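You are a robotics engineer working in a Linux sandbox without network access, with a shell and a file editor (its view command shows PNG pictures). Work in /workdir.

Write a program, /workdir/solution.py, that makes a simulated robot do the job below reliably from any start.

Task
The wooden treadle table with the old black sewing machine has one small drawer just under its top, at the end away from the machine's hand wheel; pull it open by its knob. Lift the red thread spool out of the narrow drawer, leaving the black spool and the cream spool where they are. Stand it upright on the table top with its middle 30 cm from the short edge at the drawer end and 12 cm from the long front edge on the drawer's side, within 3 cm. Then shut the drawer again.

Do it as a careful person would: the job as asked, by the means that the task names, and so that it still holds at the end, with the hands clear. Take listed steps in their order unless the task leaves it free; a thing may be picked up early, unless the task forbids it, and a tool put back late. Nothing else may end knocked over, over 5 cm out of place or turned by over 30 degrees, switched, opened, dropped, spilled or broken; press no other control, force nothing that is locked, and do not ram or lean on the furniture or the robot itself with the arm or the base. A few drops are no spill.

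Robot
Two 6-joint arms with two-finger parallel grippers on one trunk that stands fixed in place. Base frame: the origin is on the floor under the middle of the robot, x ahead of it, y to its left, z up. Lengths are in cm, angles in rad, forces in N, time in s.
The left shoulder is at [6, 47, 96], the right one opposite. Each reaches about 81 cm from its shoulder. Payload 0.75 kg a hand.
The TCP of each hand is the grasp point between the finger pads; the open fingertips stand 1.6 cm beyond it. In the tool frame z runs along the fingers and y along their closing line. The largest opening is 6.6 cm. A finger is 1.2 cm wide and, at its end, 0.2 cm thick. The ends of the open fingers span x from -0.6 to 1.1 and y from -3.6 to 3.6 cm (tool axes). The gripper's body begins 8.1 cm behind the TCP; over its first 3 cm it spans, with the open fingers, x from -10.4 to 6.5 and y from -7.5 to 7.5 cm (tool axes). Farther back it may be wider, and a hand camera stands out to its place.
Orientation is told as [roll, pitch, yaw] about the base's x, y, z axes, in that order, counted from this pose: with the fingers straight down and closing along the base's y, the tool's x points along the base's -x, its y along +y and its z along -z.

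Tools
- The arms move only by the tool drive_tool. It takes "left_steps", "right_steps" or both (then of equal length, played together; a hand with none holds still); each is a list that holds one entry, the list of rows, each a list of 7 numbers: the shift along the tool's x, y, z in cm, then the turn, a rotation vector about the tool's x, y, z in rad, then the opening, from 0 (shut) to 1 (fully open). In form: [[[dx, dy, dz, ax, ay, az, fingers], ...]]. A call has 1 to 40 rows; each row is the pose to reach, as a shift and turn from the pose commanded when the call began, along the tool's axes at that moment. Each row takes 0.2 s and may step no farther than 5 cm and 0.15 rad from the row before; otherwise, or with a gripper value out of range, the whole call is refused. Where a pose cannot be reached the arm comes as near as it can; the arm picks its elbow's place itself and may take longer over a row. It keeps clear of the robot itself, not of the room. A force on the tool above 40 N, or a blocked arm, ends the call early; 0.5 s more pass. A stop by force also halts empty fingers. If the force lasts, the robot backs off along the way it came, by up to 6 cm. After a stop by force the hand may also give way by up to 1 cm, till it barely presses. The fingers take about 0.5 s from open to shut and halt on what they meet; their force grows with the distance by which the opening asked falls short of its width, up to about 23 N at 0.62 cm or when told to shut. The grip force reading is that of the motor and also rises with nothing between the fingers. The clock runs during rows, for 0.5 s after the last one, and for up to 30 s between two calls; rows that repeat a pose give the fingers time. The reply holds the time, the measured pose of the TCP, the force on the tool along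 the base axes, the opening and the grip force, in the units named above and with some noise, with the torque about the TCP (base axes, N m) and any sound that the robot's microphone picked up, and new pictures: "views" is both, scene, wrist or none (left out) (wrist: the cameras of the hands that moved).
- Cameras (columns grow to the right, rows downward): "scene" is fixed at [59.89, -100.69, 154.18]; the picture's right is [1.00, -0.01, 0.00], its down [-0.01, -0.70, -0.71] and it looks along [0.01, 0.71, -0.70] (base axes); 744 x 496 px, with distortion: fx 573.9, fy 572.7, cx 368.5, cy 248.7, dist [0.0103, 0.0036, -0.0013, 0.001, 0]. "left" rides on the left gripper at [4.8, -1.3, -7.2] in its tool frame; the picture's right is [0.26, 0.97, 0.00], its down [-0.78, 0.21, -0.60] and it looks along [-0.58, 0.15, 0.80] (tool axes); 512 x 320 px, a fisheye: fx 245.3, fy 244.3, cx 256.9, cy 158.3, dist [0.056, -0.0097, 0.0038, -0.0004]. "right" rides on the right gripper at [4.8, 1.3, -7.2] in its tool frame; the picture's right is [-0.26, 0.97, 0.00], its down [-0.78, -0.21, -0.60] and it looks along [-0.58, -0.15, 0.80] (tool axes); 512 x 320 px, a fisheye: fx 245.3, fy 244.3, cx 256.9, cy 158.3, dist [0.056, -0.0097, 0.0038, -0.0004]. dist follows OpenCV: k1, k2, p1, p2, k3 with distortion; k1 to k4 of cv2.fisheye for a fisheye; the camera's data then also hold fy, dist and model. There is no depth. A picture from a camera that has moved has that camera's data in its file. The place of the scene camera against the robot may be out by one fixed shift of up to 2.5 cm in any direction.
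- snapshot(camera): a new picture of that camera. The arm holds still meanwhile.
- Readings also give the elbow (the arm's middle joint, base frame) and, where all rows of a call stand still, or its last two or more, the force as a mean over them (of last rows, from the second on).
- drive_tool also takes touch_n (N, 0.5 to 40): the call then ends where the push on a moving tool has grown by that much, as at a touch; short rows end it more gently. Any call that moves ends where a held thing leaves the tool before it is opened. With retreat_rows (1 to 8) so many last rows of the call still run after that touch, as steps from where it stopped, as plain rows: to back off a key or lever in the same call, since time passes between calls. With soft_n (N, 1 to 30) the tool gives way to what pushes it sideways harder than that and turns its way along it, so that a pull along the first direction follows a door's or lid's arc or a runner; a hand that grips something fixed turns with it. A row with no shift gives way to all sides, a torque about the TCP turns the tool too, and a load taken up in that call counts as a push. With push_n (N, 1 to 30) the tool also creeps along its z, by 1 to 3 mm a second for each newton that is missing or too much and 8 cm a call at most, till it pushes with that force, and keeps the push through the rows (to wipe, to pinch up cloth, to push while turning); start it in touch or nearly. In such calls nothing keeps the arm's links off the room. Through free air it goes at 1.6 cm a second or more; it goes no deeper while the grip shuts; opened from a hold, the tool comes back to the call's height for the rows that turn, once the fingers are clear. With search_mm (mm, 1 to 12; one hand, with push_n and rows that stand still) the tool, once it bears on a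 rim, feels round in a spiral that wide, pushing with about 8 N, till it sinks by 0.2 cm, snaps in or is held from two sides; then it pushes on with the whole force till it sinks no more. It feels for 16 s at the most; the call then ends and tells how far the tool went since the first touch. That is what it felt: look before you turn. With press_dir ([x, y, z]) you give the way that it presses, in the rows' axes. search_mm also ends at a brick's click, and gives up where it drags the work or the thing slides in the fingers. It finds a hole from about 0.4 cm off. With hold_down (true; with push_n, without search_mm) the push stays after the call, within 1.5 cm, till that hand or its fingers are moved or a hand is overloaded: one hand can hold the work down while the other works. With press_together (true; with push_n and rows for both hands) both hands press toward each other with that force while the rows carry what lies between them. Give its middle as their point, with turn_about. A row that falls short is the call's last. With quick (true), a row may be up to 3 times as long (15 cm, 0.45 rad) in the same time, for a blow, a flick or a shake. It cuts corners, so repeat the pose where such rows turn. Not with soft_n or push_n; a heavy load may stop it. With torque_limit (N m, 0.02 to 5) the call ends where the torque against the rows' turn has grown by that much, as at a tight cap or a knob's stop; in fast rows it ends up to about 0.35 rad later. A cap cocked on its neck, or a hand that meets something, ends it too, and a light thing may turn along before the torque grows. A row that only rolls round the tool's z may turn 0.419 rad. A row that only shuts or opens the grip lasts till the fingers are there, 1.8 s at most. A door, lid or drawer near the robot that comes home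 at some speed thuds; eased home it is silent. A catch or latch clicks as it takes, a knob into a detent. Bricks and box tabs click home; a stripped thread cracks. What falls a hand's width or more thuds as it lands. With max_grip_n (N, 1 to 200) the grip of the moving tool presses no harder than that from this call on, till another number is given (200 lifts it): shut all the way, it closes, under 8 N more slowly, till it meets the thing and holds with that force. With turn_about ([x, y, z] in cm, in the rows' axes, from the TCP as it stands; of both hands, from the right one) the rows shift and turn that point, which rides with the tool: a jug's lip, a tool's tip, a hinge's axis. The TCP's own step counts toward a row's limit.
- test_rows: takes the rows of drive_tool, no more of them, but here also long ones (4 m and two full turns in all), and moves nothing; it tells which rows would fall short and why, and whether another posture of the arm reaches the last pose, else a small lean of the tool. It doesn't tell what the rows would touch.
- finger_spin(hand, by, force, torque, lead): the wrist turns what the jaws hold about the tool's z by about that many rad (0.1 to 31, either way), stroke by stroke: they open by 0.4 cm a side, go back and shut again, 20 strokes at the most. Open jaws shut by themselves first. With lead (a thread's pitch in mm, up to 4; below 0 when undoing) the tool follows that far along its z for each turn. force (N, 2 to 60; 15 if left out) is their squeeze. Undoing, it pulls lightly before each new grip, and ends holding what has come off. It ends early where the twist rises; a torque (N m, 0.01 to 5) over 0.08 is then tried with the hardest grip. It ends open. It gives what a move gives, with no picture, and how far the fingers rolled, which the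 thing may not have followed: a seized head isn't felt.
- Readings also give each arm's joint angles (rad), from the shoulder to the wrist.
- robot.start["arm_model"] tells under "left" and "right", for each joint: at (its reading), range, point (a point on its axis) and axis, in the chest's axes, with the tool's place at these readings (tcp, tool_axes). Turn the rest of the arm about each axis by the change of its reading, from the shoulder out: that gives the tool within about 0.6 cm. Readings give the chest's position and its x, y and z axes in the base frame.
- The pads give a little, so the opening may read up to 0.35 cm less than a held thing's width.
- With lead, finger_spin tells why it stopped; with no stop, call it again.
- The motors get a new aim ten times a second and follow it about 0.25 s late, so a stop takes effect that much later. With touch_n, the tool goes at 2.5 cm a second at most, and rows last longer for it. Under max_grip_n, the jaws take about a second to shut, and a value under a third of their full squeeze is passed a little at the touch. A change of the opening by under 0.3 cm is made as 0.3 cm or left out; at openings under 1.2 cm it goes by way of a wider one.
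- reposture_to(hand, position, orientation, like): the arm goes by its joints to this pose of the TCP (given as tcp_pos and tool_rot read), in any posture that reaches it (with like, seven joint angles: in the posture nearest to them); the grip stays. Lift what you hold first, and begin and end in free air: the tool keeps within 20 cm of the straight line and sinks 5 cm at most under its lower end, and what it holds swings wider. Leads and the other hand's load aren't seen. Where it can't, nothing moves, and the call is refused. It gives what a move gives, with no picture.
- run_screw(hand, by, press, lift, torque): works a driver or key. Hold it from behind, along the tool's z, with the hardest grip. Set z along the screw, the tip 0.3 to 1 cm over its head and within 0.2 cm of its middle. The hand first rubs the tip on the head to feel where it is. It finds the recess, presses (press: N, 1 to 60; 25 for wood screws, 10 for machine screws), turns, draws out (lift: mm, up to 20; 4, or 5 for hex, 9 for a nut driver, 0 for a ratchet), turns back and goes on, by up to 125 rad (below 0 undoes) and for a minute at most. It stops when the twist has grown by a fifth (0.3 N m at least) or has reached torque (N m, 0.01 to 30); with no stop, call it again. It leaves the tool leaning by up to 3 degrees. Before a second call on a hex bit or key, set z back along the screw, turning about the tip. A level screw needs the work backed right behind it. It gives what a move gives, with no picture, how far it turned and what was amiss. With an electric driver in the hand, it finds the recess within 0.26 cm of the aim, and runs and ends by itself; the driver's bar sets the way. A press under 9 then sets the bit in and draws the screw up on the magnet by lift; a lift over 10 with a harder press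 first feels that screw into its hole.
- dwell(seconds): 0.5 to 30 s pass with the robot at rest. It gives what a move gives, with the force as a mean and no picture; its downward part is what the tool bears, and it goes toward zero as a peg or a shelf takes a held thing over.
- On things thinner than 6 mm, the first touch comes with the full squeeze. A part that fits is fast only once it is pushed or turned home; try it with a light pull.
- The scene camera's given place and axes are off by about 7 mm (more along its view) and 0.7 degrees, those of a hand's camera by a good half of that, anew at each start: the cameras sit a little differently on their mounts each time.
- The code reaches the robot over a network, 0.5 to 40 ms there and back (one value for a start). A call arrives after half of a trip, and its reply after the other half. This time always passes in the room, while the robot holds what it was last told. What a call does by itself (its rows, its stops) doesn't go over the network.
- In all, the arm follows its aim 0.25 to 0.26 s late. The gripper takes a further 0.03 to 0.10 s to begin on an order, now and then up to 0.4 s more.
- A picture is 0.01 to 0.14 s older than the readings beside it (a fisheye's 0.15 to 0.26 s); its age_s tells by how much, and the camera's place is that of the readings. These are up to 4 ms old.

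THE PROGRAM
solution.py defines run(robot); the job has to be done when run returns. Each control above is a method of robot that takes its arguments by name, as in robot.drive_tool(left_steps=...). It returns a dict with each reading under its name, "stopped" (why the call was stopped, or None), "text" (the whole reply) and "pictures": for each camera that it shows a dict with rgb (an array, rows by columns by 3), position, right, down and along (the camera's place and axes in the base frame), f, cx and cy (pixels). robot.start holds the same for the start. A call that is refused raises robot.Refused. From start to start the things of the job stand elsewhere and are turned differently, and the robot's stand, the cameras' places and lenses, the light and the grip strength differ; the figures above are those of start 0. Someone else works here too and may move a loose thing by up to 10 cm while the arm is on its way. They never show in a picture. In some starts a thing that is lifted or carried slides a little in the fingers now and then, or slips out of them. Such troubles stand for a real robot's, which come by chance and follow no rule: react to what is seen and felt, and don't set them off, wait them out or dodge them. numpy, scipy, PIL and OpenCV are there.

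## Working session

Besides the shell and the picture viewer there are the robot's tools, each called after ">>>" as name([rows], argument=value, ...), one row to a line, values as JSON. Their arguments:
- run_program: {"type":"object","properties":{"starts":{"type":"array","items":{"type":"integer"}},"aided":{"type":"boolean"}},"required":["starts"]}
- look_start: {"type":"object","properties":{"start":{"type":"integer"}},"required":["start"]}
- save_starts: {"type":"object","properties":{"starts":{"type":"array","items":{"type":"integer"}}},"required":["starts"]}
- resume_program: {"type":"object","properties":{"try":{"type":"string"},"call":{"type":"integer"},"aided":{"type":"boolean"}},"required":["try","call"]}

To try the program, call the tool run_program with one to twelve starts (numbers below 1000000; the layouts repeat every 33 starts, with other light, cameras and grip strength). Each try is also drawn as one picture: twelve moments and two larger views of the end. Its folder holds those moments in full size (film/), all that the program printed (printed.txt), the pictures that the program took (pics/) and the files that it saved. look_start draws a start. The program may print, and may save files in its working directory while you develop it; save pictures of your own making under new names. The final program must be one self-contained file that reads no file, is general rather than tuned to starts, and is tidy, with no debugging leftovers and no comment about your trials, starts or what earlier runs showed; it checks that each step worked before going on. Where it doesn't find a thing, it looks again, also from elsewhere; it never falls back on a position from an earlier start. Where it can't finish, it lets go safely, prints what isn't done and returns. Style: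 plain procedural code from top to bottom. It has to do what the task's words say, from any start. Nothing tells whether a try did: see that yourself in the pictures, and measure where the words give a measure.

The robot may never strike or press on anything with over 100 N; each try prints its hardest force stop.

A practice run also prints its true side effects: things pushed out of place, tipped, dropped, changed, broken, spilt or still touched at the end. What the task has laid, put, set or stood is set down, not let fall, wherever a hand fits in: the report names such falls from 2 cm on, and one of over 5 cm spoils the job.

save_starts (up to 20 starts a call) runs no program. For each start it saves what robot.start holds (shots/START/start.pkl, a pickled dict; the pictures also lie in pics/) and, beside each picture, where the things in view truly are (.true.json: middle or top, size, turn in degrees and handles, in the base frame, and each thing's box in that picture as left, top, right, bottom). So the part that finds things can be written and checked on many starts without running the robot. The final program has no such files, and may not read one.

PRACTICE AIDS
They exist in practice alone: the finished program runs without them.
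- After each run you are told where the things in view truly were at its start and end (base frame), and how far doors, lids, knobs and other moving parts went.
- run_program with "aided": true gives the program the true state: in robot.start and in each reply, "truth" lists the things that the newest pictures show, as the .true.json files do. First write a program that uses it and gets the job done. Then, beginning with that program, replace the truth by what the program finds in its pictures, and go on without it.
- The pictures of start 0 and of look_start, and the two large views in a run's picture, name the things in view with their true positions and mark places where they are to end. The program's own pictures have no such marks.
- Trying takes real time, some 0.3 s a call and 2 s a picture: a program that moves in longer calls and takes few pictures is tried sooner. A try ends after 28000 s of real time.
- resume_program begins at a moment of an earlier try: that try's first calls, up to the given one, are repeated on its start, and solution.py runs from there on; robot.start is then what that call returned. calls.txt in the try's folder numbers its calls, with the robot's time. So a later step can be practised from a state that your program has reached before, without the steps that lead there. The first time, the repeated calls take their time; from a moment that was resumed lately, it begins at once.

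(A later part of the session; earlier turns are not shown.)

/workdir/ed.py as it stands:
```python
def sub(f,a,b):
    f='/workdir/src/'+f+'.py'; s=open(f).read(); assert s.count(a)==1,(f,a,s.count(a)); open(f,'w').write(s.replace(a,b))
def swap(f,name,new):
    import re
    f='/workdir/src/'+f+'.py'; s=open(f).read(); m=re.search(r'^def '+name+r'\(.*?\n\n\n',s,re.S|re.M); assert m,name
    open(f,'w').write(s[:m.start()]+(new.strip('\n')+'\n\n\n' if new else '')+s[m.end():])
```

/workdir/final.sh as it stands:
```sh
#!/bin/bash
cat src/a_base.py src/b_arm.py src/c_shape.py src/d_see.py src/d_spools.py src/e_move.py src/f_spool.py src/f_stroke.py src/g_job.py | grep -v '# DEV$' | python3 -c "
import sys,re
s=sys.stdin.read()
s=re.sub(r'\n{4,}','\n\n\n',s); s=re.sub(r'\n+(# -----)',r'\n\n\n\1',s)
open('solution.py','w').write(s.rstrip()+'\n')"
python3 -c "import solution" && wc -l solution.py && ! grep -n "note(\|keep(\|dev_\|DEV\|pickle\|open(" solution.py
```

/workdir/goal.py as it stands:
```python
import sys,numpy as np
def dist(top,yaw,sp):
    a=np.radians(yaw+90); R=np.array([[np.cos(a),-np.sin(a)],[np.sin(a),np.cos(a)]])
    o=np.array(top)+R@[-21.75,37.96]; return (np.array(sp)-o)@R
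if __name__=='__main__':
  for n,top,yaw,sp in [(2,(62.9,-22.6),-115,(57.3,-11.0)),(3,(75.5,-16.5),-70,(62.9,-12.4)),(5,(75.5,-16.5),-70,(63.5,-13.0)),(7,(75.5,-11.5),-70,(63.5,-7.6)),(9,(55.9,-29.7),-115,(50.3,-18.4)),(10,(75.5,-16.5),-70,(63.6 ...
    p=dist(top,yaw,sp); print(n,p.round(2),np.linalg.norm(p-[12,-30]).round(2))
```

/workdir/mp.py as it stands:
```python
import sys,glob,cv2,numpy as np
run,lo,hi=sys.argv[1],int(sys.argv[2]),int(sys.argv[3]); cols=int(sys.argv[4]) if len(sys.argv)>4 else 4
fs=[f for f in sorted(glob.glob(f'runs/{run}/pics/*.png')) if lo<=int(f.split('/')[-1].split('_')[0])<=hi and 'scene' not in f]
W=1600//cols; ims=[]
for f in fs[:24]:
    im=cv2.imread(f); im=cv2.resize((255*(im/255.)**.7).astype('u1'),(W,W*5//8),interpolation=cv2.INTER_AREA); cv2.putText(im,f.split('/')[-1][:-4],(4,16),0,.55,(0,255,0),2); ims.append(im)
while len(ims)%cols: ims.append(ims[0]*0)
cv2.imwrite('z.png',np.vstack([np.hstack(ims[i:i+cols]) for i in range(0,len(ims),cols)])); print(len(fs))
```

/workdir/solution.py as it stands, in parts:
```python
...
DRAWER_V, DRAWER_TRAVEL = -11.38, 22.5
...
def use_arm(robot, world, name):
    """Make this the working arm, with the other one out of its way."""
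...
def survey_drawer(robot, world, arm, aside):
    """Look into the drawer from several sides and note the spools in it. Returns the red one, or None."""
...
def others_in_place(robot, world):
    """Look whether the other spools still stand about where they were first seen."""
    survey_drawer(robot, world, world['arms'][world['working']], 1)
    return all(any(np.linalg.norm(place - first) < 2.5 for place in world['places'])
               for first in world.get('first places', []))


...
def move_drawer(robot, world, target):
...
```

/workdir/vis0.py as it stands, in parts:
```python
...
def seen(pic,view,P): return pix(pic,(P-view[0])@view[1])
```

View /workdir/z813.png

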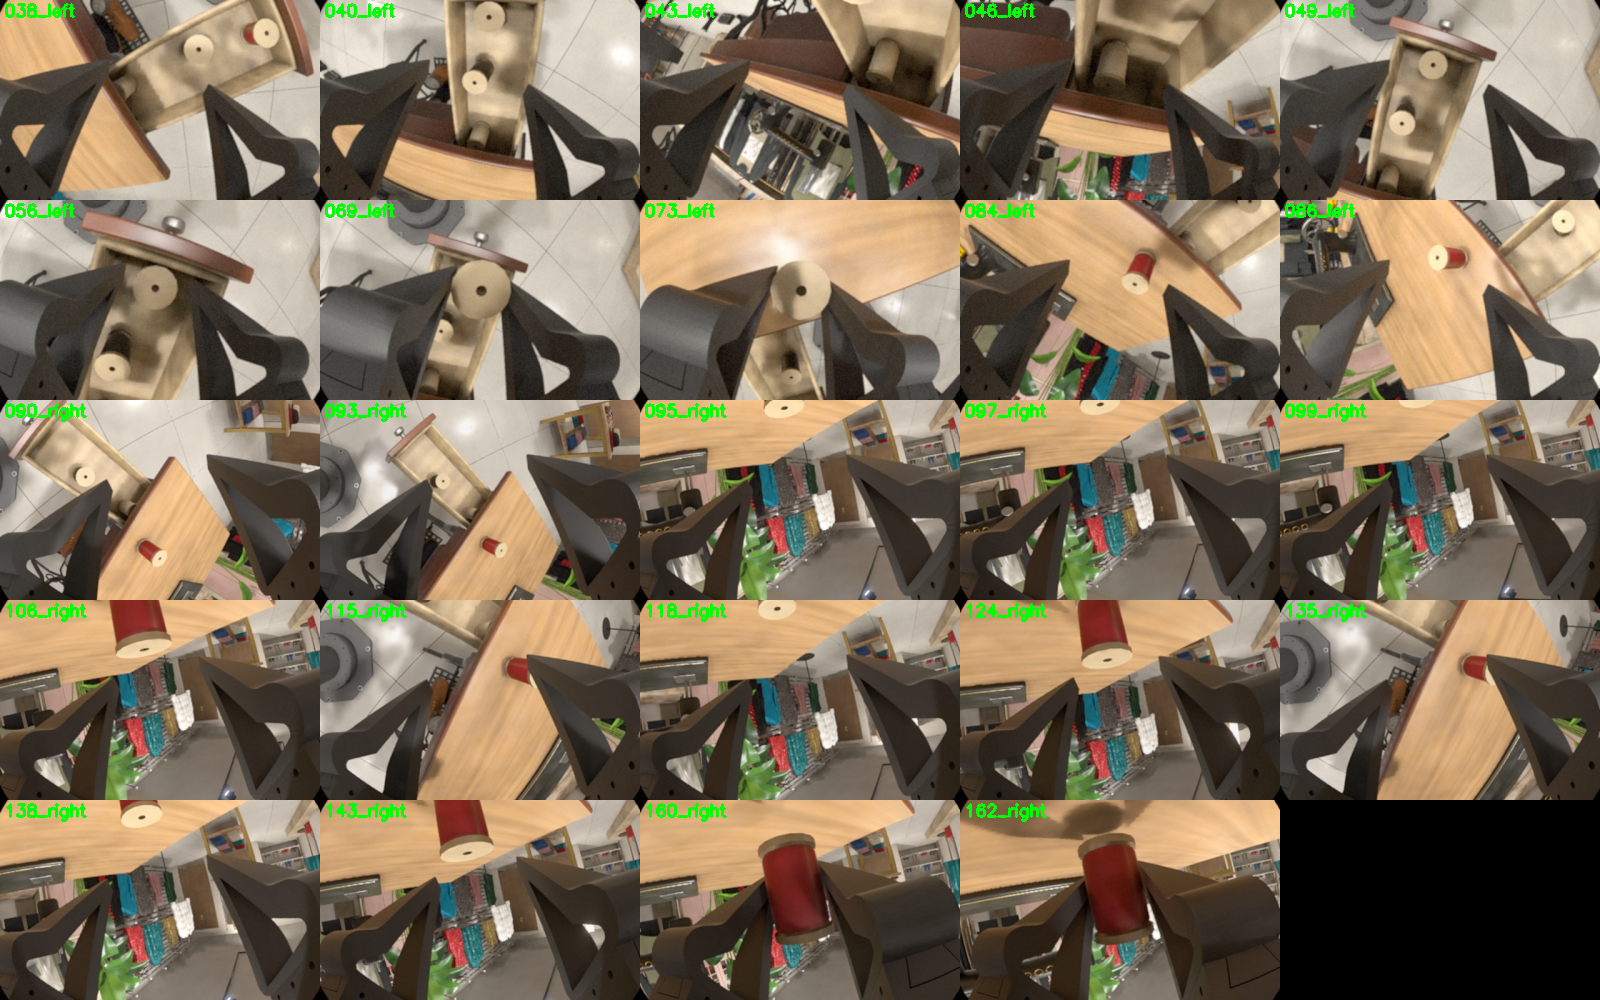

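```bash
cd /workdir && python3 mp.py 078_start813 170 200 3 && cp z.png z813.png; python3 mp.py 078_start821 160 190 3 && cp z.png z821.png; grep -n "def look_from" -A40 solution.py; grep -n "def use_arm" -A22 solution.py; sed -n 135,160p runs/078_start813/calls.txt | cut -c1-150
```

```text
6
7
948:def look_from(robot, world, arm, eye, sights):
949-    """Bring the hand's camera to the place eye, turned so that it sees most of these points, and look."""
950-    poses, view = (eye - ATTITUDES @ arm['mount'][0], ATTITUDES), arm['first view']
951-    uv = pixels(view, arm['mount'], (np.asarray(sights) - poses[0][:, None]) @ ATTITUDES)
952-    seen = (clear_in(view, uv) * (2 + in_picture(view, uv, 35)) / 3).mean(1)
953-    ease = np.minimum(open_room(world, arm, poses) / 1.5, arm_ease(world, arm, poses))
954-    swing = abs(readings_for(world, arm, poses) - arm['joints']).max(1)
955-    best = np.argmax(seen + 2 * np.minimum(ease - 1, 0) + 0.1 * np.minimum(ease, 2) - 0.05 * swing)
956-    if ease[best] < 0.3:
957-        return None
958-    arm['opening'] = FULL_OPENING
959-    travel(robot, world, arm, (poses[0][best], ATTITUDES[best]))
960-    view = look(robot, world, arm)
961-    return view if view['fits'] else None
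962-
963-
964-def take_bearings(robot, world, arm):
965-    """Look at the table's corner from well above, from two sides."""
966-    sights = [(0, 3, 0), (0, -12, 0), (0, -28, 0), (15, 0, 0), (30, 0, 0), (-6, -11, -7), KNOB - [world['pulled'], 0, 0]]
967-    fits = 0
968-    for eye in ((-15, -15, 23), (-13, -8, 18), (-18, -22, 26), (-18, -4, 26)):
969-        fits += look_from(robot, world, arm, eye, sights) is not None
970-        if fits == 2:
971-            return
972-    if not fits:
973-        raise Unfinished("the table was not found in the hand's pictures")
974-
975-
976-def use_arm(robot, world, name):
977-    """Make this the working arm, with the other one out of its way."""
978-    arms = world['arms']
979-    if world['working'] != name:
980-        park(robot, arms['left' if name == 'right' else 'right'])
981-        world['working'] = name
982-        take_bearings(robot, world, arms[name])
983-    return arms[name]
984-
985-
986-def locate_table(robot, world):
987-    """Find the table in the scene picture; while too little of it shows, move the arms and look again."""
988-    def fitted(pic):
976:def use_arm(robot, world, name):
977-    """Make this the working arm, with the other one out of its way."""
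978-    arms = world['arms']
979-    if world['working'] != name:
980-        park(robot, arms['left' if name == 'right' else 'right'])
981-        world['working'] = name
982-        take_bearings(robot, world, arms[name])
983-    return arms[name]
984-
985-
986-def locate_table(robot, world):
987-    """Find the table in the scene picture; while too little of it shows, move the arms and look again."""
988-    def fitted(pic):
989-        eye = chain(inverse(find_table(pic)), camera_pose(pic))
990-        doubt = np.array([3, 3, 1.5, 0.012, 0.012, 0.025, 0.01])
991-        x, share, _ = fit_view(world, new_view(pic), eye, np.diag(doubt**2), 30)
992-        return share, chain(camera_pose(pic), inverse(nudge(eye, x)))
993-
994-    fits = [fitted(robot.start['pictures']['scene'])]
995-    for outward in (40, 22):
996-        if fits[-1][0] < 0.55:
997-            for arm in world['arms'].values():
998-                park(robot, arm, outward)
135 327.0 s snapshot
136 332.1 s drive_tool
137 332.1 s snapshot
138 335.1 s drive_tool
139 336.1 s drive_tool
140 337.0 s drive_tool
141 337.9 s drive_tool
142 339.1 s drive_tool
143 341.1 s drive_tool
144 342.4 s drive_tool
145 344.4 s drive_tool
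146 348.9 s drive_tool
147 348.9 s snapshot
148 353.2 s drive_tool
149 353.2 s snapshot
150 363.7 s drive_tool
151 368.0 s drive_tool
152 368.0 s snapshot
153 374.0 s drive_tool
154 374.1 s snapshot
155 382.4 s drive_tool
156 382.5 s snapshot
157 384.4 s drive_tool
158 385.6 s drive_tool
159 386.9 s drive_tool
160 388.3 s drive_tool
```

View /workdir/z813.png

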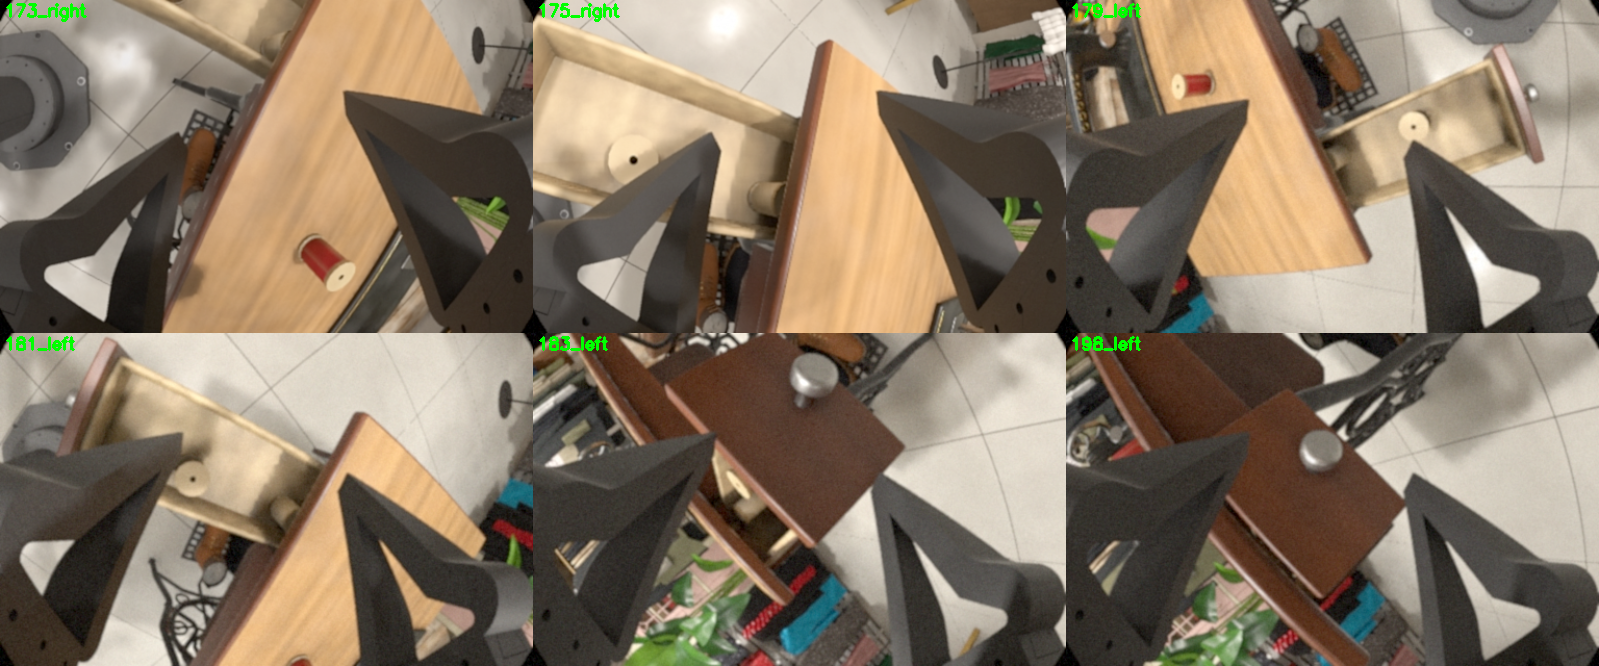

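View /workdir/z821.png

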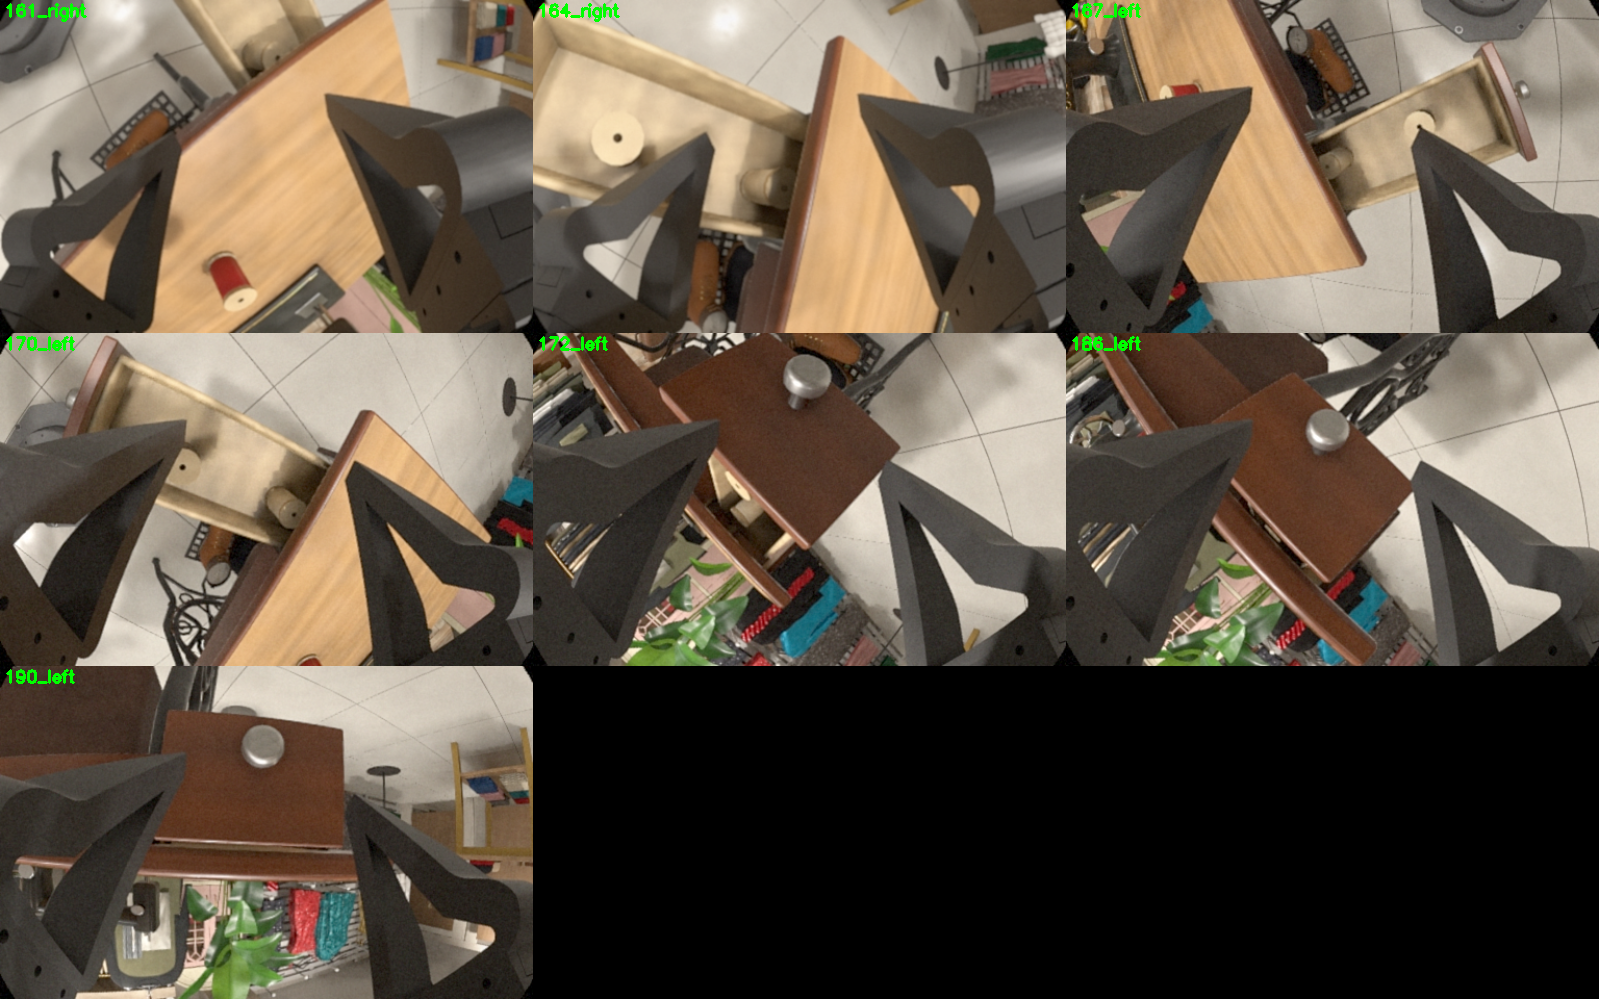

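```bash
cd /workdir && python3 mp.py 078_start821 50 62 3 && cp z.png z821a.png; python3 mp.py 078_start814 36 200 5; cat runs/078_start814/calls.txt | awk '{print $1,$2,substr($4,1,4)}' | tr '\n' ';' | cut -c1-2000
```

```text
5
27
1 0.8 repo;2 1.5 repo;3 7.6 driv;4 10.5 driv;5 10.5 snap;6 13.8 driv;7 13.8 snap;8 19.0 driv;9 19.0 snap;10 20.9 driv;11 22.0 driv;12 23.3 driv;13 24.6 driv;14 27.0 driv;15 28.1 driv;16 29.2 driv;17 30.3 driv;18 31.2 driv;19 32.5 driv;20 34.1 driv;21 35.4 driv;22 35.4 snap;23 45.8 driv;24 47.9 driv;25 47.9 snap;26 49.8 driv;27 50.9 driv;28 51.8 driv;29 53.1 driv;30 54.4 driv;31 58.2 driv;32 59.5 driv;33 60.8 driv;34 62.1 driv;35 63.4 driv;36 64.1 driv;37 65.5 driv;38 67.0 driv;39 68.3 driv;40 68.3 snap;41 72.3 driv;42 72.3 snap;43 74.2 driv;44 75.3 driv;45 76.7 driv;46 78.0 driv;47 79.1 driv;48 80.2 driv;49 81.3 driv;50 82.4 driv;51 83.5 driv;52 84.7 driv;53 85.6 driv;54 87.1 driv;55 88.6 driv;56 89.7 driv;57 89.7 snap;58 100.1 driv;59 100.1 snap;60 104.5 driv;61 104.5 snap;62 107.8 driv;63 107.8 snap;64 112.9 driv;65 112.9 snap;66 147.7 driv;67 147.7 snap;68 151.2 driv;69 151.2 snap;70 154.5 driv;71 154.5 snap;72 157.0 driv;73 157.0 snap;74 191.7 driv;75 191.8 snap;76 196.4 driv;77 196.4 snap;78 199.7 driv;79 199.7 snap;80 204.8 driv;81 204.8 snap;82 239.5 driv;83 239.5 snap;84 243.0 driv;85 243.0 snap;86 246.3 driv;87 246.3 snap;88 248.8 driv;89 248.9 snap;90 284.2 driv;91 284.2 snap;92 288.8 driv;93 288.8 snap;94 292.0 driv;95 292.0 snap;96 297.2 driv;97 297.2 snap;98 331.9 driv;99 331.9 snap;100 335.4 driv;101 335.4 snap;102 338.7 driv;103 338.7 snap;104 341.2 driv;105 341.2 snap;106 372.4 driv;107 377.1 driv;
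```

View /workdir/z821a.png

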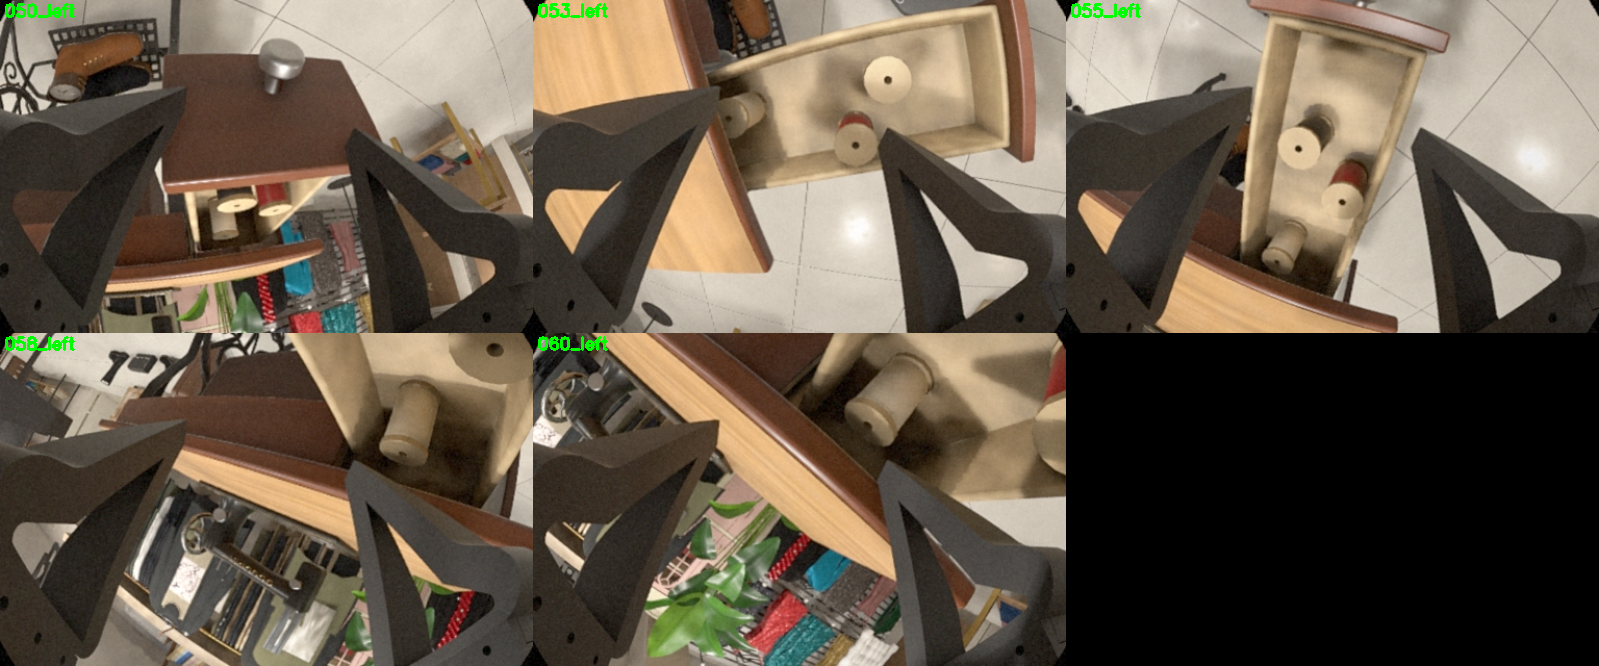

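View /workdir/z.png

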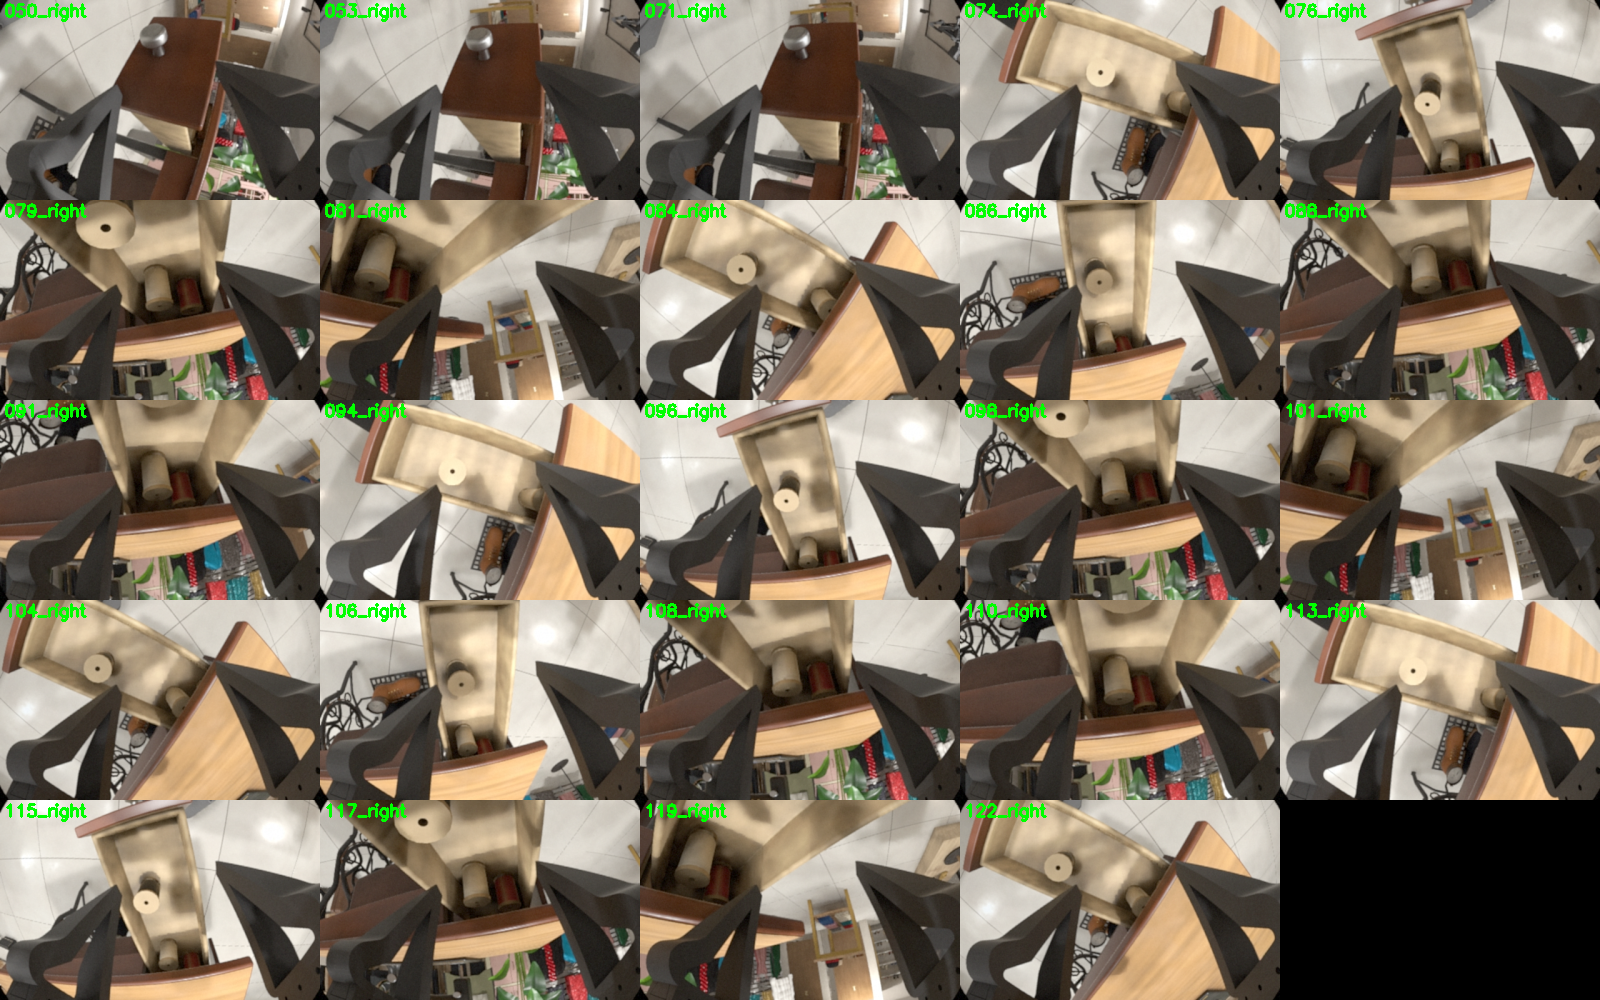

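```bash
cd /workdir && PYTHONPATH=. python3 - <<'E'
from ed import sub
sub('f_spool','''def others_in_place(robot, world):
    """Look whether the other spools still stand about where they were first seen."""
    survey_drawer(robot, world, world['arms'][world['working']], 1)
    return all(any(np.linalg.norm(place - first) < 2.5 for place in world['places'])
               for first in world.get('first places', []))
''','''def others_in_place(robot, world, arm):
    """Look, if need be also from other sides, whether the other spools still stand where they were first seen."""
    for aside in (1, -1):
        survey_drawer(robot, world, arm, aside)
        if all(any(np.linalg.norm(place - first) < 2.5 for place in world['places'])
               for first in world.get('first places', [])):
            return True
    return False
''')
sub('g_job','''        move_drawer(robot, world, DRAWER_TRAVEL)
        steps_left.pop(0)
''','''        move_drawer(robot, world, DRAWER_TRAVEL)
        nearest_drawer = world['working']
        steps_left.pop(0)
''')
sub('g_job','others_in_place(robot, world):','others_in_place(robot, world, use_arm(robot, world, nearest_drawer)):')
E
./final.sh; cp solution.py final_v4.py; diff final_v3.py final_v4.py; awk '{print $1,$2,substr($4,1,4)}' runs/078_start813/calls.txt | sed -n 72,136p | tr '\n' ';'
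```

```text
1733 solution.py
1151,1155c1151,1158
< def others_in_place(robot, world):
<     """Look whether the other spools still stand about where they were first seen."""
<     survey_drawer(robot, world, world['arms'][world['working']], 1)
<     return all(any(np.linalg.norm(place - first) < 2.5 for place in world['places'])
<                for first in world.get('first places', []))
---
> def others_in_place(robot, world, arm):
>     """Look, if need be also from other sides, whether the other spools still stand where they were first seen."""
>     for aside in (1, -1):
>         survey_drawer(robot, world, arm, aside)
>         if all(any(np.linalg.norm(place - first) < 2.5 for place in world['places'])
>                for first in world.get('first places', [])):
>             return True
>     return False
1710a1714
>         nearest_drawer = world['working']
1714c1718
<         if not others_in_place(robot, world):
---
>         if not others_in_place(robot, world, use_arm(robot, world, nearest_drawer)):
72 191.3 snap;73 195.4 driv;74 195.5 snap;75 201.3 driv;76 201.4 snap;77 202.8 driv;78 202.8 snap;79 204.0 driv;80 204.1 snap;81 205.9 driv;82 208.0 driv;83 209.0 driv;84 209.9 driv;85 210.9 driv;86 210.9 snap;87 212.4 driv;88 213.6 driv;89 215.0 driv;90 216.1 driv;91 217.2 driv;92 220.2 driv;93 225.3 driv;94 225.3 snap;95 252.6 driv;96 252.6 snap;97 254.4 driv;98 256.4 driv;99 257.3 driv;100 258.3 driv;101 259.2 driv;102 259.3 snap;103 260.8 driv;104 262.2 driv;105 263.5 driv;106 264.7 driv;107 265.8 driv;108 267.0 driv;109 268.1 driv;110 271.1 driv;111 276.6 driv;112 276.7 snap;113 302.5 driv;114 302.5 snap;115 304.4 driv;116 306.3 driv;117 307.3 driv;118 308.2 driv;119 308.3 snap;120 309.8 driv;121 310.8 driv;122 312.2 driv;123 313.6 driv;124 314.9 driv;125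 315.9 driv;126 317.0 driv;127 318.2 driv;128 319.5 driv;129 320.8 driv;130 321.7 driv;131 322.7 driv;132 324.0 driv;133 326.0 driv;134 326.9 driv;135 327.0 snap;136 332.1 driv;
```

>>> run_program(starts=[846,854,824,825,826,827,828,829,830,831,832,833])

```text
start 846: the program ran to its end; ended at 393 s after 167 calls; force stops 0; side effects: none; picture: runs/079_start846/film.png
truly, at the start (base frame, cm): treadle table drawer middle [67.2, 4.7, 68.4], slid to 0.0 (shut 0.0, open 22.5); treadle table top top [62.9, -22.6, 76.0], turned -115.0 degrees
truly, at the end (base frame, cm): treadle table drawer middle [67.2, 4.7, 68.4], slid to -0.0 (shut 0.0, open 22.5); thread spool middle [57.3, -11.1, 78.5], turned -74.0 degrees; treadle table top top [62.9, -22.6, 76.0], turned -115.0 degrees; old sewing machine hand wheel middle [64.0, -47.6, 89.2], turned to -0.0 degrees (shut 0.0, open 360.0)
truly, parts that move: treadle table drawer slides from 0 (shut) to 225 (open) mm: 0 at the start, 0 to 225 on the way, -0 at the end; old sewing machine hand wheel turns from 0 (shut) to 360 (open) degrees: -0 at the start, -0 to -0 on the way, -0 at the end
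The red spool stands at its place and the drawer is shut.

start 854: the program ran to its end; ended at 341 s after 161 calls; force stops 1, the hardest at 40 N; side effects: none; picture: runs/079_start854/film.png
truly, at the start (base frame, cm): treadle table drawer middle [67.2, 4.8, 68.4], slid to 0.0 (shut 0.0, open 22.5); treadle table top top [62.9, -22.6, 76.0], turned -115.0 degrees
truly, at the end (base frame, cm): treadle table drawer middle [67.2, 4.8, 68.4], slid to -0.0 (shut 0.0, open 22.5); thread spool middle [57.5, -10.9, 78.5], turned -131.0 degrees; treadle table top top [62.9, -22.6, 76.0], turned -115.0 degrees; old sewing machine hand wheel middle [64.0, -47.5, 89.2], turned to -0.0 degrees (shut 0.0, open 360.0)
truly, parts that move: treadle table drawer slides from 0 (shut) to 225 (open) mm: 0 at the start, 0 to 225 on the way, -0 at the end; old sewing machine hand wheel turns from 0 (shut) to 360 (open) degrees: -0 at the start, -0 to -0 on the way, -0 at the end
The red spool stands at its place and the drawer is shut.

start 824: the program ran to its end; ended at 303 s after 146 calls; force stops 0; side effects: none; picture: runs/079_start824/film.png
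truly, at the start (base frame, cm): treadle table drawer middle [59.1, 5.9, 68.4], slid to 0.0 (shut 0.0, open 22.5); treadle table top top [75.5, -16.5, 76.0], turned -70.0 degrees
truly, at the end (base frame, cm): treadle table drawer middle [59.1, 5.9, 68.4], slid to -0.0 (shut 0.0, open 22.5); thread spool middle [63.7, -12.1, 78.5], turned -168.0 degrees; treadle table top top [75.5, -16.5, 76.0], turned -70.0 degrees
truly, parts that move: treadle table drawer slides from 0 (shut) to 225 (open) mm: 0 at the start, 0 to 225 on the way, -0 at the end; old sewing machine hand wheel turns from 0 (shut) to 360 (open) degrees: -0 at the start, -0 to -0 on the way, -0 at the end
The red spool stands at its place and the drawer is shut.

start 825: the program ran to its end; ended at 376 s after 172 calls; force stops 0; side effects: none; picture: runs/079_start825/film.png
truly, at the start (base frame, cm): treadle table drawer middle [59.1, 5.8, 68.4], slid to 0.0 (shut 0.0, open 22.5); treadle table top top [75.5, -16.5, 76.0], turned -70.0 degrees
truly, at the end (base frame, cm): treadle table drawer middle [59.1, 5.8, 68.4], slid to -0.0 (shut 0.0, open 22.5); thread spool middle [64.0, -12.3, 78.5], turned -153.0 degrees; treadle table top top [75.5, -16.5, 76.0], turned -70.0 degrees
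truly, parts that move: treadle table drawer slides from 0 (shut) to 225 (open) mm: 0 at the start, 0 to 225 on the way, -0 at the end; old sewing machine hand wheel turns from 0 (shut) to 360 (open) degrees: -0 at the start, -0 to -0 on the way, -0 at the end
The red spool stands at its place and the drawer is shut.

start 826: the program ran to its end; ended at 495 s after 224 calls; force stops 1, the hardest at 40 N; side effects: none; picture: runs/079_start826/film.png
truly, at the start (base frame, cm): treadle table drawer middle [59.1, 5.8, 68.4], slid to 0.0 (shut 0.0, open 22.5); treadle table top top [75.5, -16.5, 76.0], turned -70.0 degrees
truly, at the end (base frame, cm): treadle table drawer middle [59.1, 5.8, 68.4], slid to -0.0 (shut 0.0, open 22.5); thread spool middle [63.7, -12.9, 78.5], turned 0.0 degrees; treadle table top top [75.5, -16.5, 76.0], turned -70.0 degrees
truly, parts that move: treadle table drawer slides from 0 (shut) to 225 (open) mm: 0 at the start, 0 to 225 on the way, -0 at the end; old sewing machine hand wheel turns from 0 (shut) to 360 (open) degrees: -0 at the start, -0 to -0 on the way, -0 at the end
The red spool stands at its place and the drawer is shut.

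start 827: the program ran to its end; ended at 354 s after 164 calls; force stops 0; side effects: none; picture: runs/079_start827/film.png
truly, at the start (base frame, cm): treadle table drawer middle [67.2, 4.7, 68.4], slid to 0.0 (shut 0.0, open 22.5); treadle table top top [62.9, -22.6, 76.0], turned -115.0 degrees
truly, at the end (base frame, cm): treadle table drawer middle [67.2, 4.7, 68.4], slid to -0.0 (shut 0.0, open 22.5); thread spool middle [57.7, -11.1, 78.5], turned -23.0 degrees; treadle table top top [62.9, -22.6, 76.0], turned -115.0 degrees; old sewing machine hand wheel middle [64.0, -47.6, 89.2], turned to -0.0 degrees (shut 0.0, open 360.0)
truly, parts that move: treadle table drawer slides from 0 (shut) to 225 (open) mm: 0 at the start, 0 to 225 on the way, -0 at the end; old sewing machine hand wheel turns from 0 (shut) to 360 (open) degrees: -0 at the start, -0 to -0 on the way, -0 at the end
The red spool stands at its place and the drawer is shut.

start 828: the program ran to its end; ended at 296 s after 147 calls; force stops 1, the hardest at 40 N; side effects: none; picture: runs/079_start828/film.png
truly, at the start (base frame, cm): treadle table drawer middle [59.1, 5.8, 68.4], slid to 0.0 (shut 0.0, open 22.5); treadle table top top [75.5, -16.5, 76.0], turned -70.0 degrees
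truly, at the end (base frame, cm): treadle table drawer middle [59.1, 5.8, 68.4], slid to 0.0 (shut 0.0, open 22.5); thread spool middle [63.6, -12.6, 78.5], turned 145.0 degrees; treadle table top top [75.5, -16.5, 76.0], turned -70.0 degrees
truly, parts that move: treadle table drawer slides from 0 (shut) to 225 (open) mm: 0 at the start, 0 to 225 on the way, 0 at the end; old sewing machine hand wheel turns from 0 (shut) to 360 (open) degrees: -0 at the start, -0 to -0 on the way, -0 at the end
The red spool stands at its place and the drawer is shut.

start 829: the program ran to its end; ended at 908 s after 344 calls; force stops 0; side effects: none; picture: runs/079_start829/film.png
truly, at the start (base frame, cm): treadle table drawer middle [60.1, -2.3, 68.4], slid to 0.0 (shut 0.0, open 22.5); treadle table top top [55.9, -29.7, 76.0], turned -115.0 degrees; old sewing machine hand wheel middle [56.9, -54.6, 89.2], turned to -0.0 degrees (shut 0.0, open 360.0)
truly, at the end (base frame, cm): treadle table drawer middle [60.1, -2.3, 68.4], slid to -0.0 (shut 0.0, open 22.5); thread spool middle [50.5, -17.8, 78.5], turned -106.0 degrees; treadle table top top [55.9, -29.7, 76.0], turned -115.0 degrees; old sewing machine hand wheel middle [56.9, -54.6, 89.2], turned to -0.0 degrees (shut 0.0, open 360.0)
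truly, parts that move: treadle table drawer slides from 0 (shut) to 225 (open) mm: 0 at the start, 0 to 225 on the way, -0 at the end; old sewing machine hand wheel turns from 0 (shut) to 360 (open) degrees: -0 at the start, -0 to -0 on the way, -0 at the end
The red spool stands at its place and the drawer is shut.

start 830: the program ran to its end; ended at 412 s after 193 calls; force stops 1, the hardest at 40 N; side effects: none; picture: runs/079_start830/film.png
truly, at the start (base frame, cm): treadle table drawer middle [59.1, 5.8, 68.4], slid to 0.0 (shut 0.0, open 22.5); treadle table top top [75.5, -16.5, 76.0], turned -70.0 degrees
truly, at the end (base frame, cm): treadle table drawer middle [59.1, 5.8, 68.4], slid to -0.0 (shut 0.0, open 22.5); thread spool middle [63.5, -13.4, 78.5], turned 24.0 degrees; treadle table top top [75.5, -16.5, 76.0], turned -70.0 degrees
truly, parts that move: treadle table drawer slides from 0 (shut) to 225 (open) mm: 0 at the start, 0 to 225 on the way, -0 at the end; old sewing machine hand wheel turns from 0 (shut) to 360 (open) degrees: -0 at the start, -0 to -0 on the way, -0 at the end
The red spool stands at its place and the drawer is shut.

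start 831: the program ran to its end; ended at 575 s after 255 calls; force stops 0; side effects: none; picture: runs/079_start831/film.png
truly, at the start (base frame, cm): treadle table drawer middle [59.1, 10.8, 68.4], slid to 0.0 (shut 0.0, open 22.5); treadle table top top [75.5, -11.5, 76.0], turned -70.0 degrees
truly, at the end (base frame, cm): treadle table drawer middle [59.1, 10.8, 68.4], slid to 0.01 (shut 0.0, open 22.5); thread spool middle [63.3, -7.5, 78.5], turned -36.0 degrees; treadle table top top [75.5, -11.5, 76.0], turned -70.0 degrees
truly, parts that move: treadle table drawer slides from 0 (shut) to 225 (open) mm: 0 at the start, 0 to 225 on the way, 0.1 at the end; old sewing machine hand wheel turns from 0 (shut) to 360 (open) degrees: -0 at the start, -0 to -0 on the way, -0 at the end
The red spool stands at its place and the drawer is shut.

start 832: the program ran to its end; ended at 496 s after 220 calls; force stops 0; side effects: none; picture: runs/079_start832/film.png
truly, at the start (base frame, cm): treadle table drawer middle [59.1, 10.8, 68.4], slid to 0.0 (shut 0.0, open 22.5); treadle table top top [75.5, -11.5, 76.0], turned -70.0 degrees
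truly, at the end (base frame, cm): treadle table drawer middle [59.1, 10.8, 68.4], slid to -0.0 (shut 0.0, open 22.5); thread spool middle [63.6, -7.4, 78.5], turned -95.0 degrees; treadle table top top [75.5, -11.5, 76.0], turned -70.0 degrees
truly, parts that move: treadle table drawer slides from 0 (shut) to 225 (open) mm: 0 at the start, 0 to 225 on the way, -0 at the end; old sewing machine hand wheel turns from 0 (shut) to 360 (open) degrees: -0 at the start, -0 to -0 on the way, -0 at the end
The red spool stands at its place and the drawer is shut.

start 833: the program ran to its end; ended at 748 s after 292 calls; force stops 0; side effects: none; picture: runs/079_start833/film.png
truly, at the start (base frame, cm): treadle table drawer middle [60.1, -2.3, 68.4], slid to 0.0 (shut 0.0, open 22.5); treadle table top top [55.9, -29.7, 76.0], turned -115.0 degrees; old sewing machine hand wheel middle [56.9, -54.6, 89.2], turned to -0.0 degrees (shut 0.0, open 360.0)
truly, at the end (base frame, cm): treadle table drawer middle [60.1, -2.3, 68.4], slid to -0.0 (shut 0.0, open 22.5); thread spool middle [50.6, -18.1, 78.5], turned -68.0 degrees; treadle table top top [55.9, -29.7, 76.0], turned -115.0 degrees; old sewing machine hand wheel middle [56.9, -54.6, 89.2], turned to -0.0 degrees (shut 0.0, open 360.0)
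truly, parts that move: treadle table drawer slides from 0 (shut) to 225 (open) mm: 0 at the start, 0 to 225 on the way, -0 at the end; old sewing machine hand wheel turns from 0 (shut) to 360 (open) degrees: -0 at the start, -0 to -0 on the way, -0 at the end
The red spool stands at its place and the drawer is shut.
```

```bash
cd /workdir && cmp solution.py final_v4.py && cmp solution.py runs/079_start833/solution.py && echo same && python3 - <<'E'
import numpy as np
from goal import dist
A=((55.9,-29.7),-115);B=((75.5,-16.5),-70);C=((62.9,-22.6),-115);D=((75.5,-11.5),-70)
for s,t,p in [(846,C,(57.3,-11.1)),(854,C,(57.5,-10.9)),(824,B,(63.7,-12.1)),(825,B,(64.0,-12.3)),(826,B,(63.7,-12.9)),(827,C,(57.7,-11.1)),(828,B,(63.6,-12.6)),(829,A,(50.5,-17.8)),(830,B,(63.5,-13.4)),(831,D,(63.3,-7.5)),(832,D,(63.6,-7.4)),(833,A,(50.6,-18.1)),
 (812,((62.9,-79.2),-115),(57.1,-67.9)),(813,C,(57.1,-11.0)),(815,A,(50.7,-17.8)),(816,C,(57.7,-10.6)),(817,A,(50.9,-18.7)),(818,A,(50.3,-18.3)),(819,B,(63.5,-12.4)),(820,B,(63.2,-12.7)),(821,C,(57.7,-10.9)),(822,A,(50.7,-18.0)),(823,D,(63.8,-7.2))]:
    print(s,round(float(np.linalg.norm(dist(*t,p)-[12,-30])),2),end='; ')
E
echo; sed -n 1,30p solution.py; grep -n "#" solution.py | grep -v "# ------" | head -20; grep -nic "truth\|trial\|layout\|earlier run" solution.py; python3 mp.py 079_start829 0 1000 4 >/dev/null; ls runs/079_start829/pics/*.png | xargs -n1 basename | tr '\n' ' ' | sed 's/.png//g'
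```

```text
same
846 0.21; 854 0.37; 824 0.27; 825 0.39; 826 0.55; 827 0.32; 828 0.25; 829 0.57; 830 1.05; 831 0.35; 832 0.05; 833 0.32; 812 0.33; 813 0.42; 815 0.63; 816 0.72; 817 0.58; 818 0.14; 819 0.12; 820 0.54; 821 0.46; 822 0.46; 823 0.24; 
"""Take the red spool out of the treadle table's drawer, stand it on the top and shut the drawer.

Lengths are in cm. The table's frame has its origin at the top's front corner at the drawer end,
u runs into the table, v along the front edge (away from the table) and w up.
A pose is a pair (position, rotation matrix).
"""
from contextlib import suppress
from functools import partial

import cv2
import numpy as np
from scipy.ndimage import grey_dilation, map_coordinates
from scipy.spatial.transform import Rotation

HANDS = ('left', 'right')
UP = np.array([0.0, 0.0, 1.0])
DOWNWARD = np.diag([-1.0, 1.0, -1.0])

# The table, its drawer (when shut) and a spool.
TABLE_HEIGHT, TABLE_DEPTH, TABLE_LENGTH, TOP_THICKNESS = 76.0, 44.0, 76.0, 2.0
VENEER_INSET = 0.69
DRAWER_V, DRAWER_TRAVEL = -11.38, 22.5
KNOB, KNOB_RADIUS = np.array([-0.2, DRAWER_V, -7.45]), 1.1
PANEL = np.array([[1.86, DRAWER_V - 5.72, -10.35], [2.8, DRAWER_V + 5.72, -2.3]])
WALL_OUTER, WALL_INNER, WALL_TOP, WALL_BOTTOM, DRAWER_FLOOR = 5.07, 4.57, -4.03, -9.82, -9.3
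DRAWER_FRONT, DRAWER_BACK = 3.44, 31.0
SPOOL_RADIUS, THREAD_RADIUS, SPOOL_HEIGHT = 1.6, 1.4, 5.0
STANDING_LEVEL = DRAWER_FLOOR + SPOOL_HEIGHT / 2
GOAL = np.array([12.0, -30.0])

19:# The table, its drawer (when shut) and a spool.
115:# How far each joint trails its command when it falls (first row) and rises, in rad.
118:# The torque that each joint's friction takes, in N cm.
237:# A finger's cross-sections: tool z, least and greatest x, and its inner and outer face from the pad.
455:    # The panel's top edge has a glint; it is clear only with the open drawer behind it.
718:# What the looks estimate: the table's place and heading, the drawer's pull, and each arm's joint offsets.
775:        # The fingers are dark, so their outline is clearest in the brightest of all such pictures.
1551:        # Only the finger's inner edge, which is every other point, bites, and only well below the spool's rim.
1576:            # Another spool must not come between the finger and the wall, where it would take the press.
1581:        # A finger that is laid on a spool can give way to the top's edge, but only a little before it wedges.
0
000_left 000_right 000_scene 006_left 009_left 012_left 028_left 031_left 050_left 053_left 055_left 058_left 061_left 065_left 068_left 094_left 096_left 099_left 101_left 104_left 106_left 128_left 130_left 133_left 135_left 138_left 140_left 160_left 163_left 165_left 167_left 170_left 172_left 191_left 193_left 195_left 198_left 201_left 203_left 221_left 223_left 225_left 227_left 231_left 233_left 247_left 249_left 251_left 253_left 256_left 260_left 272_left 274_left 284_left 286_left 290_right 292_right 294_right 300_right 314_right 317_right 327_right 329_right 332_left 334_left 337_left 339_left 341_left 343_left 345_left 360_left 362_left 378_left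 381_left 383_left 
```

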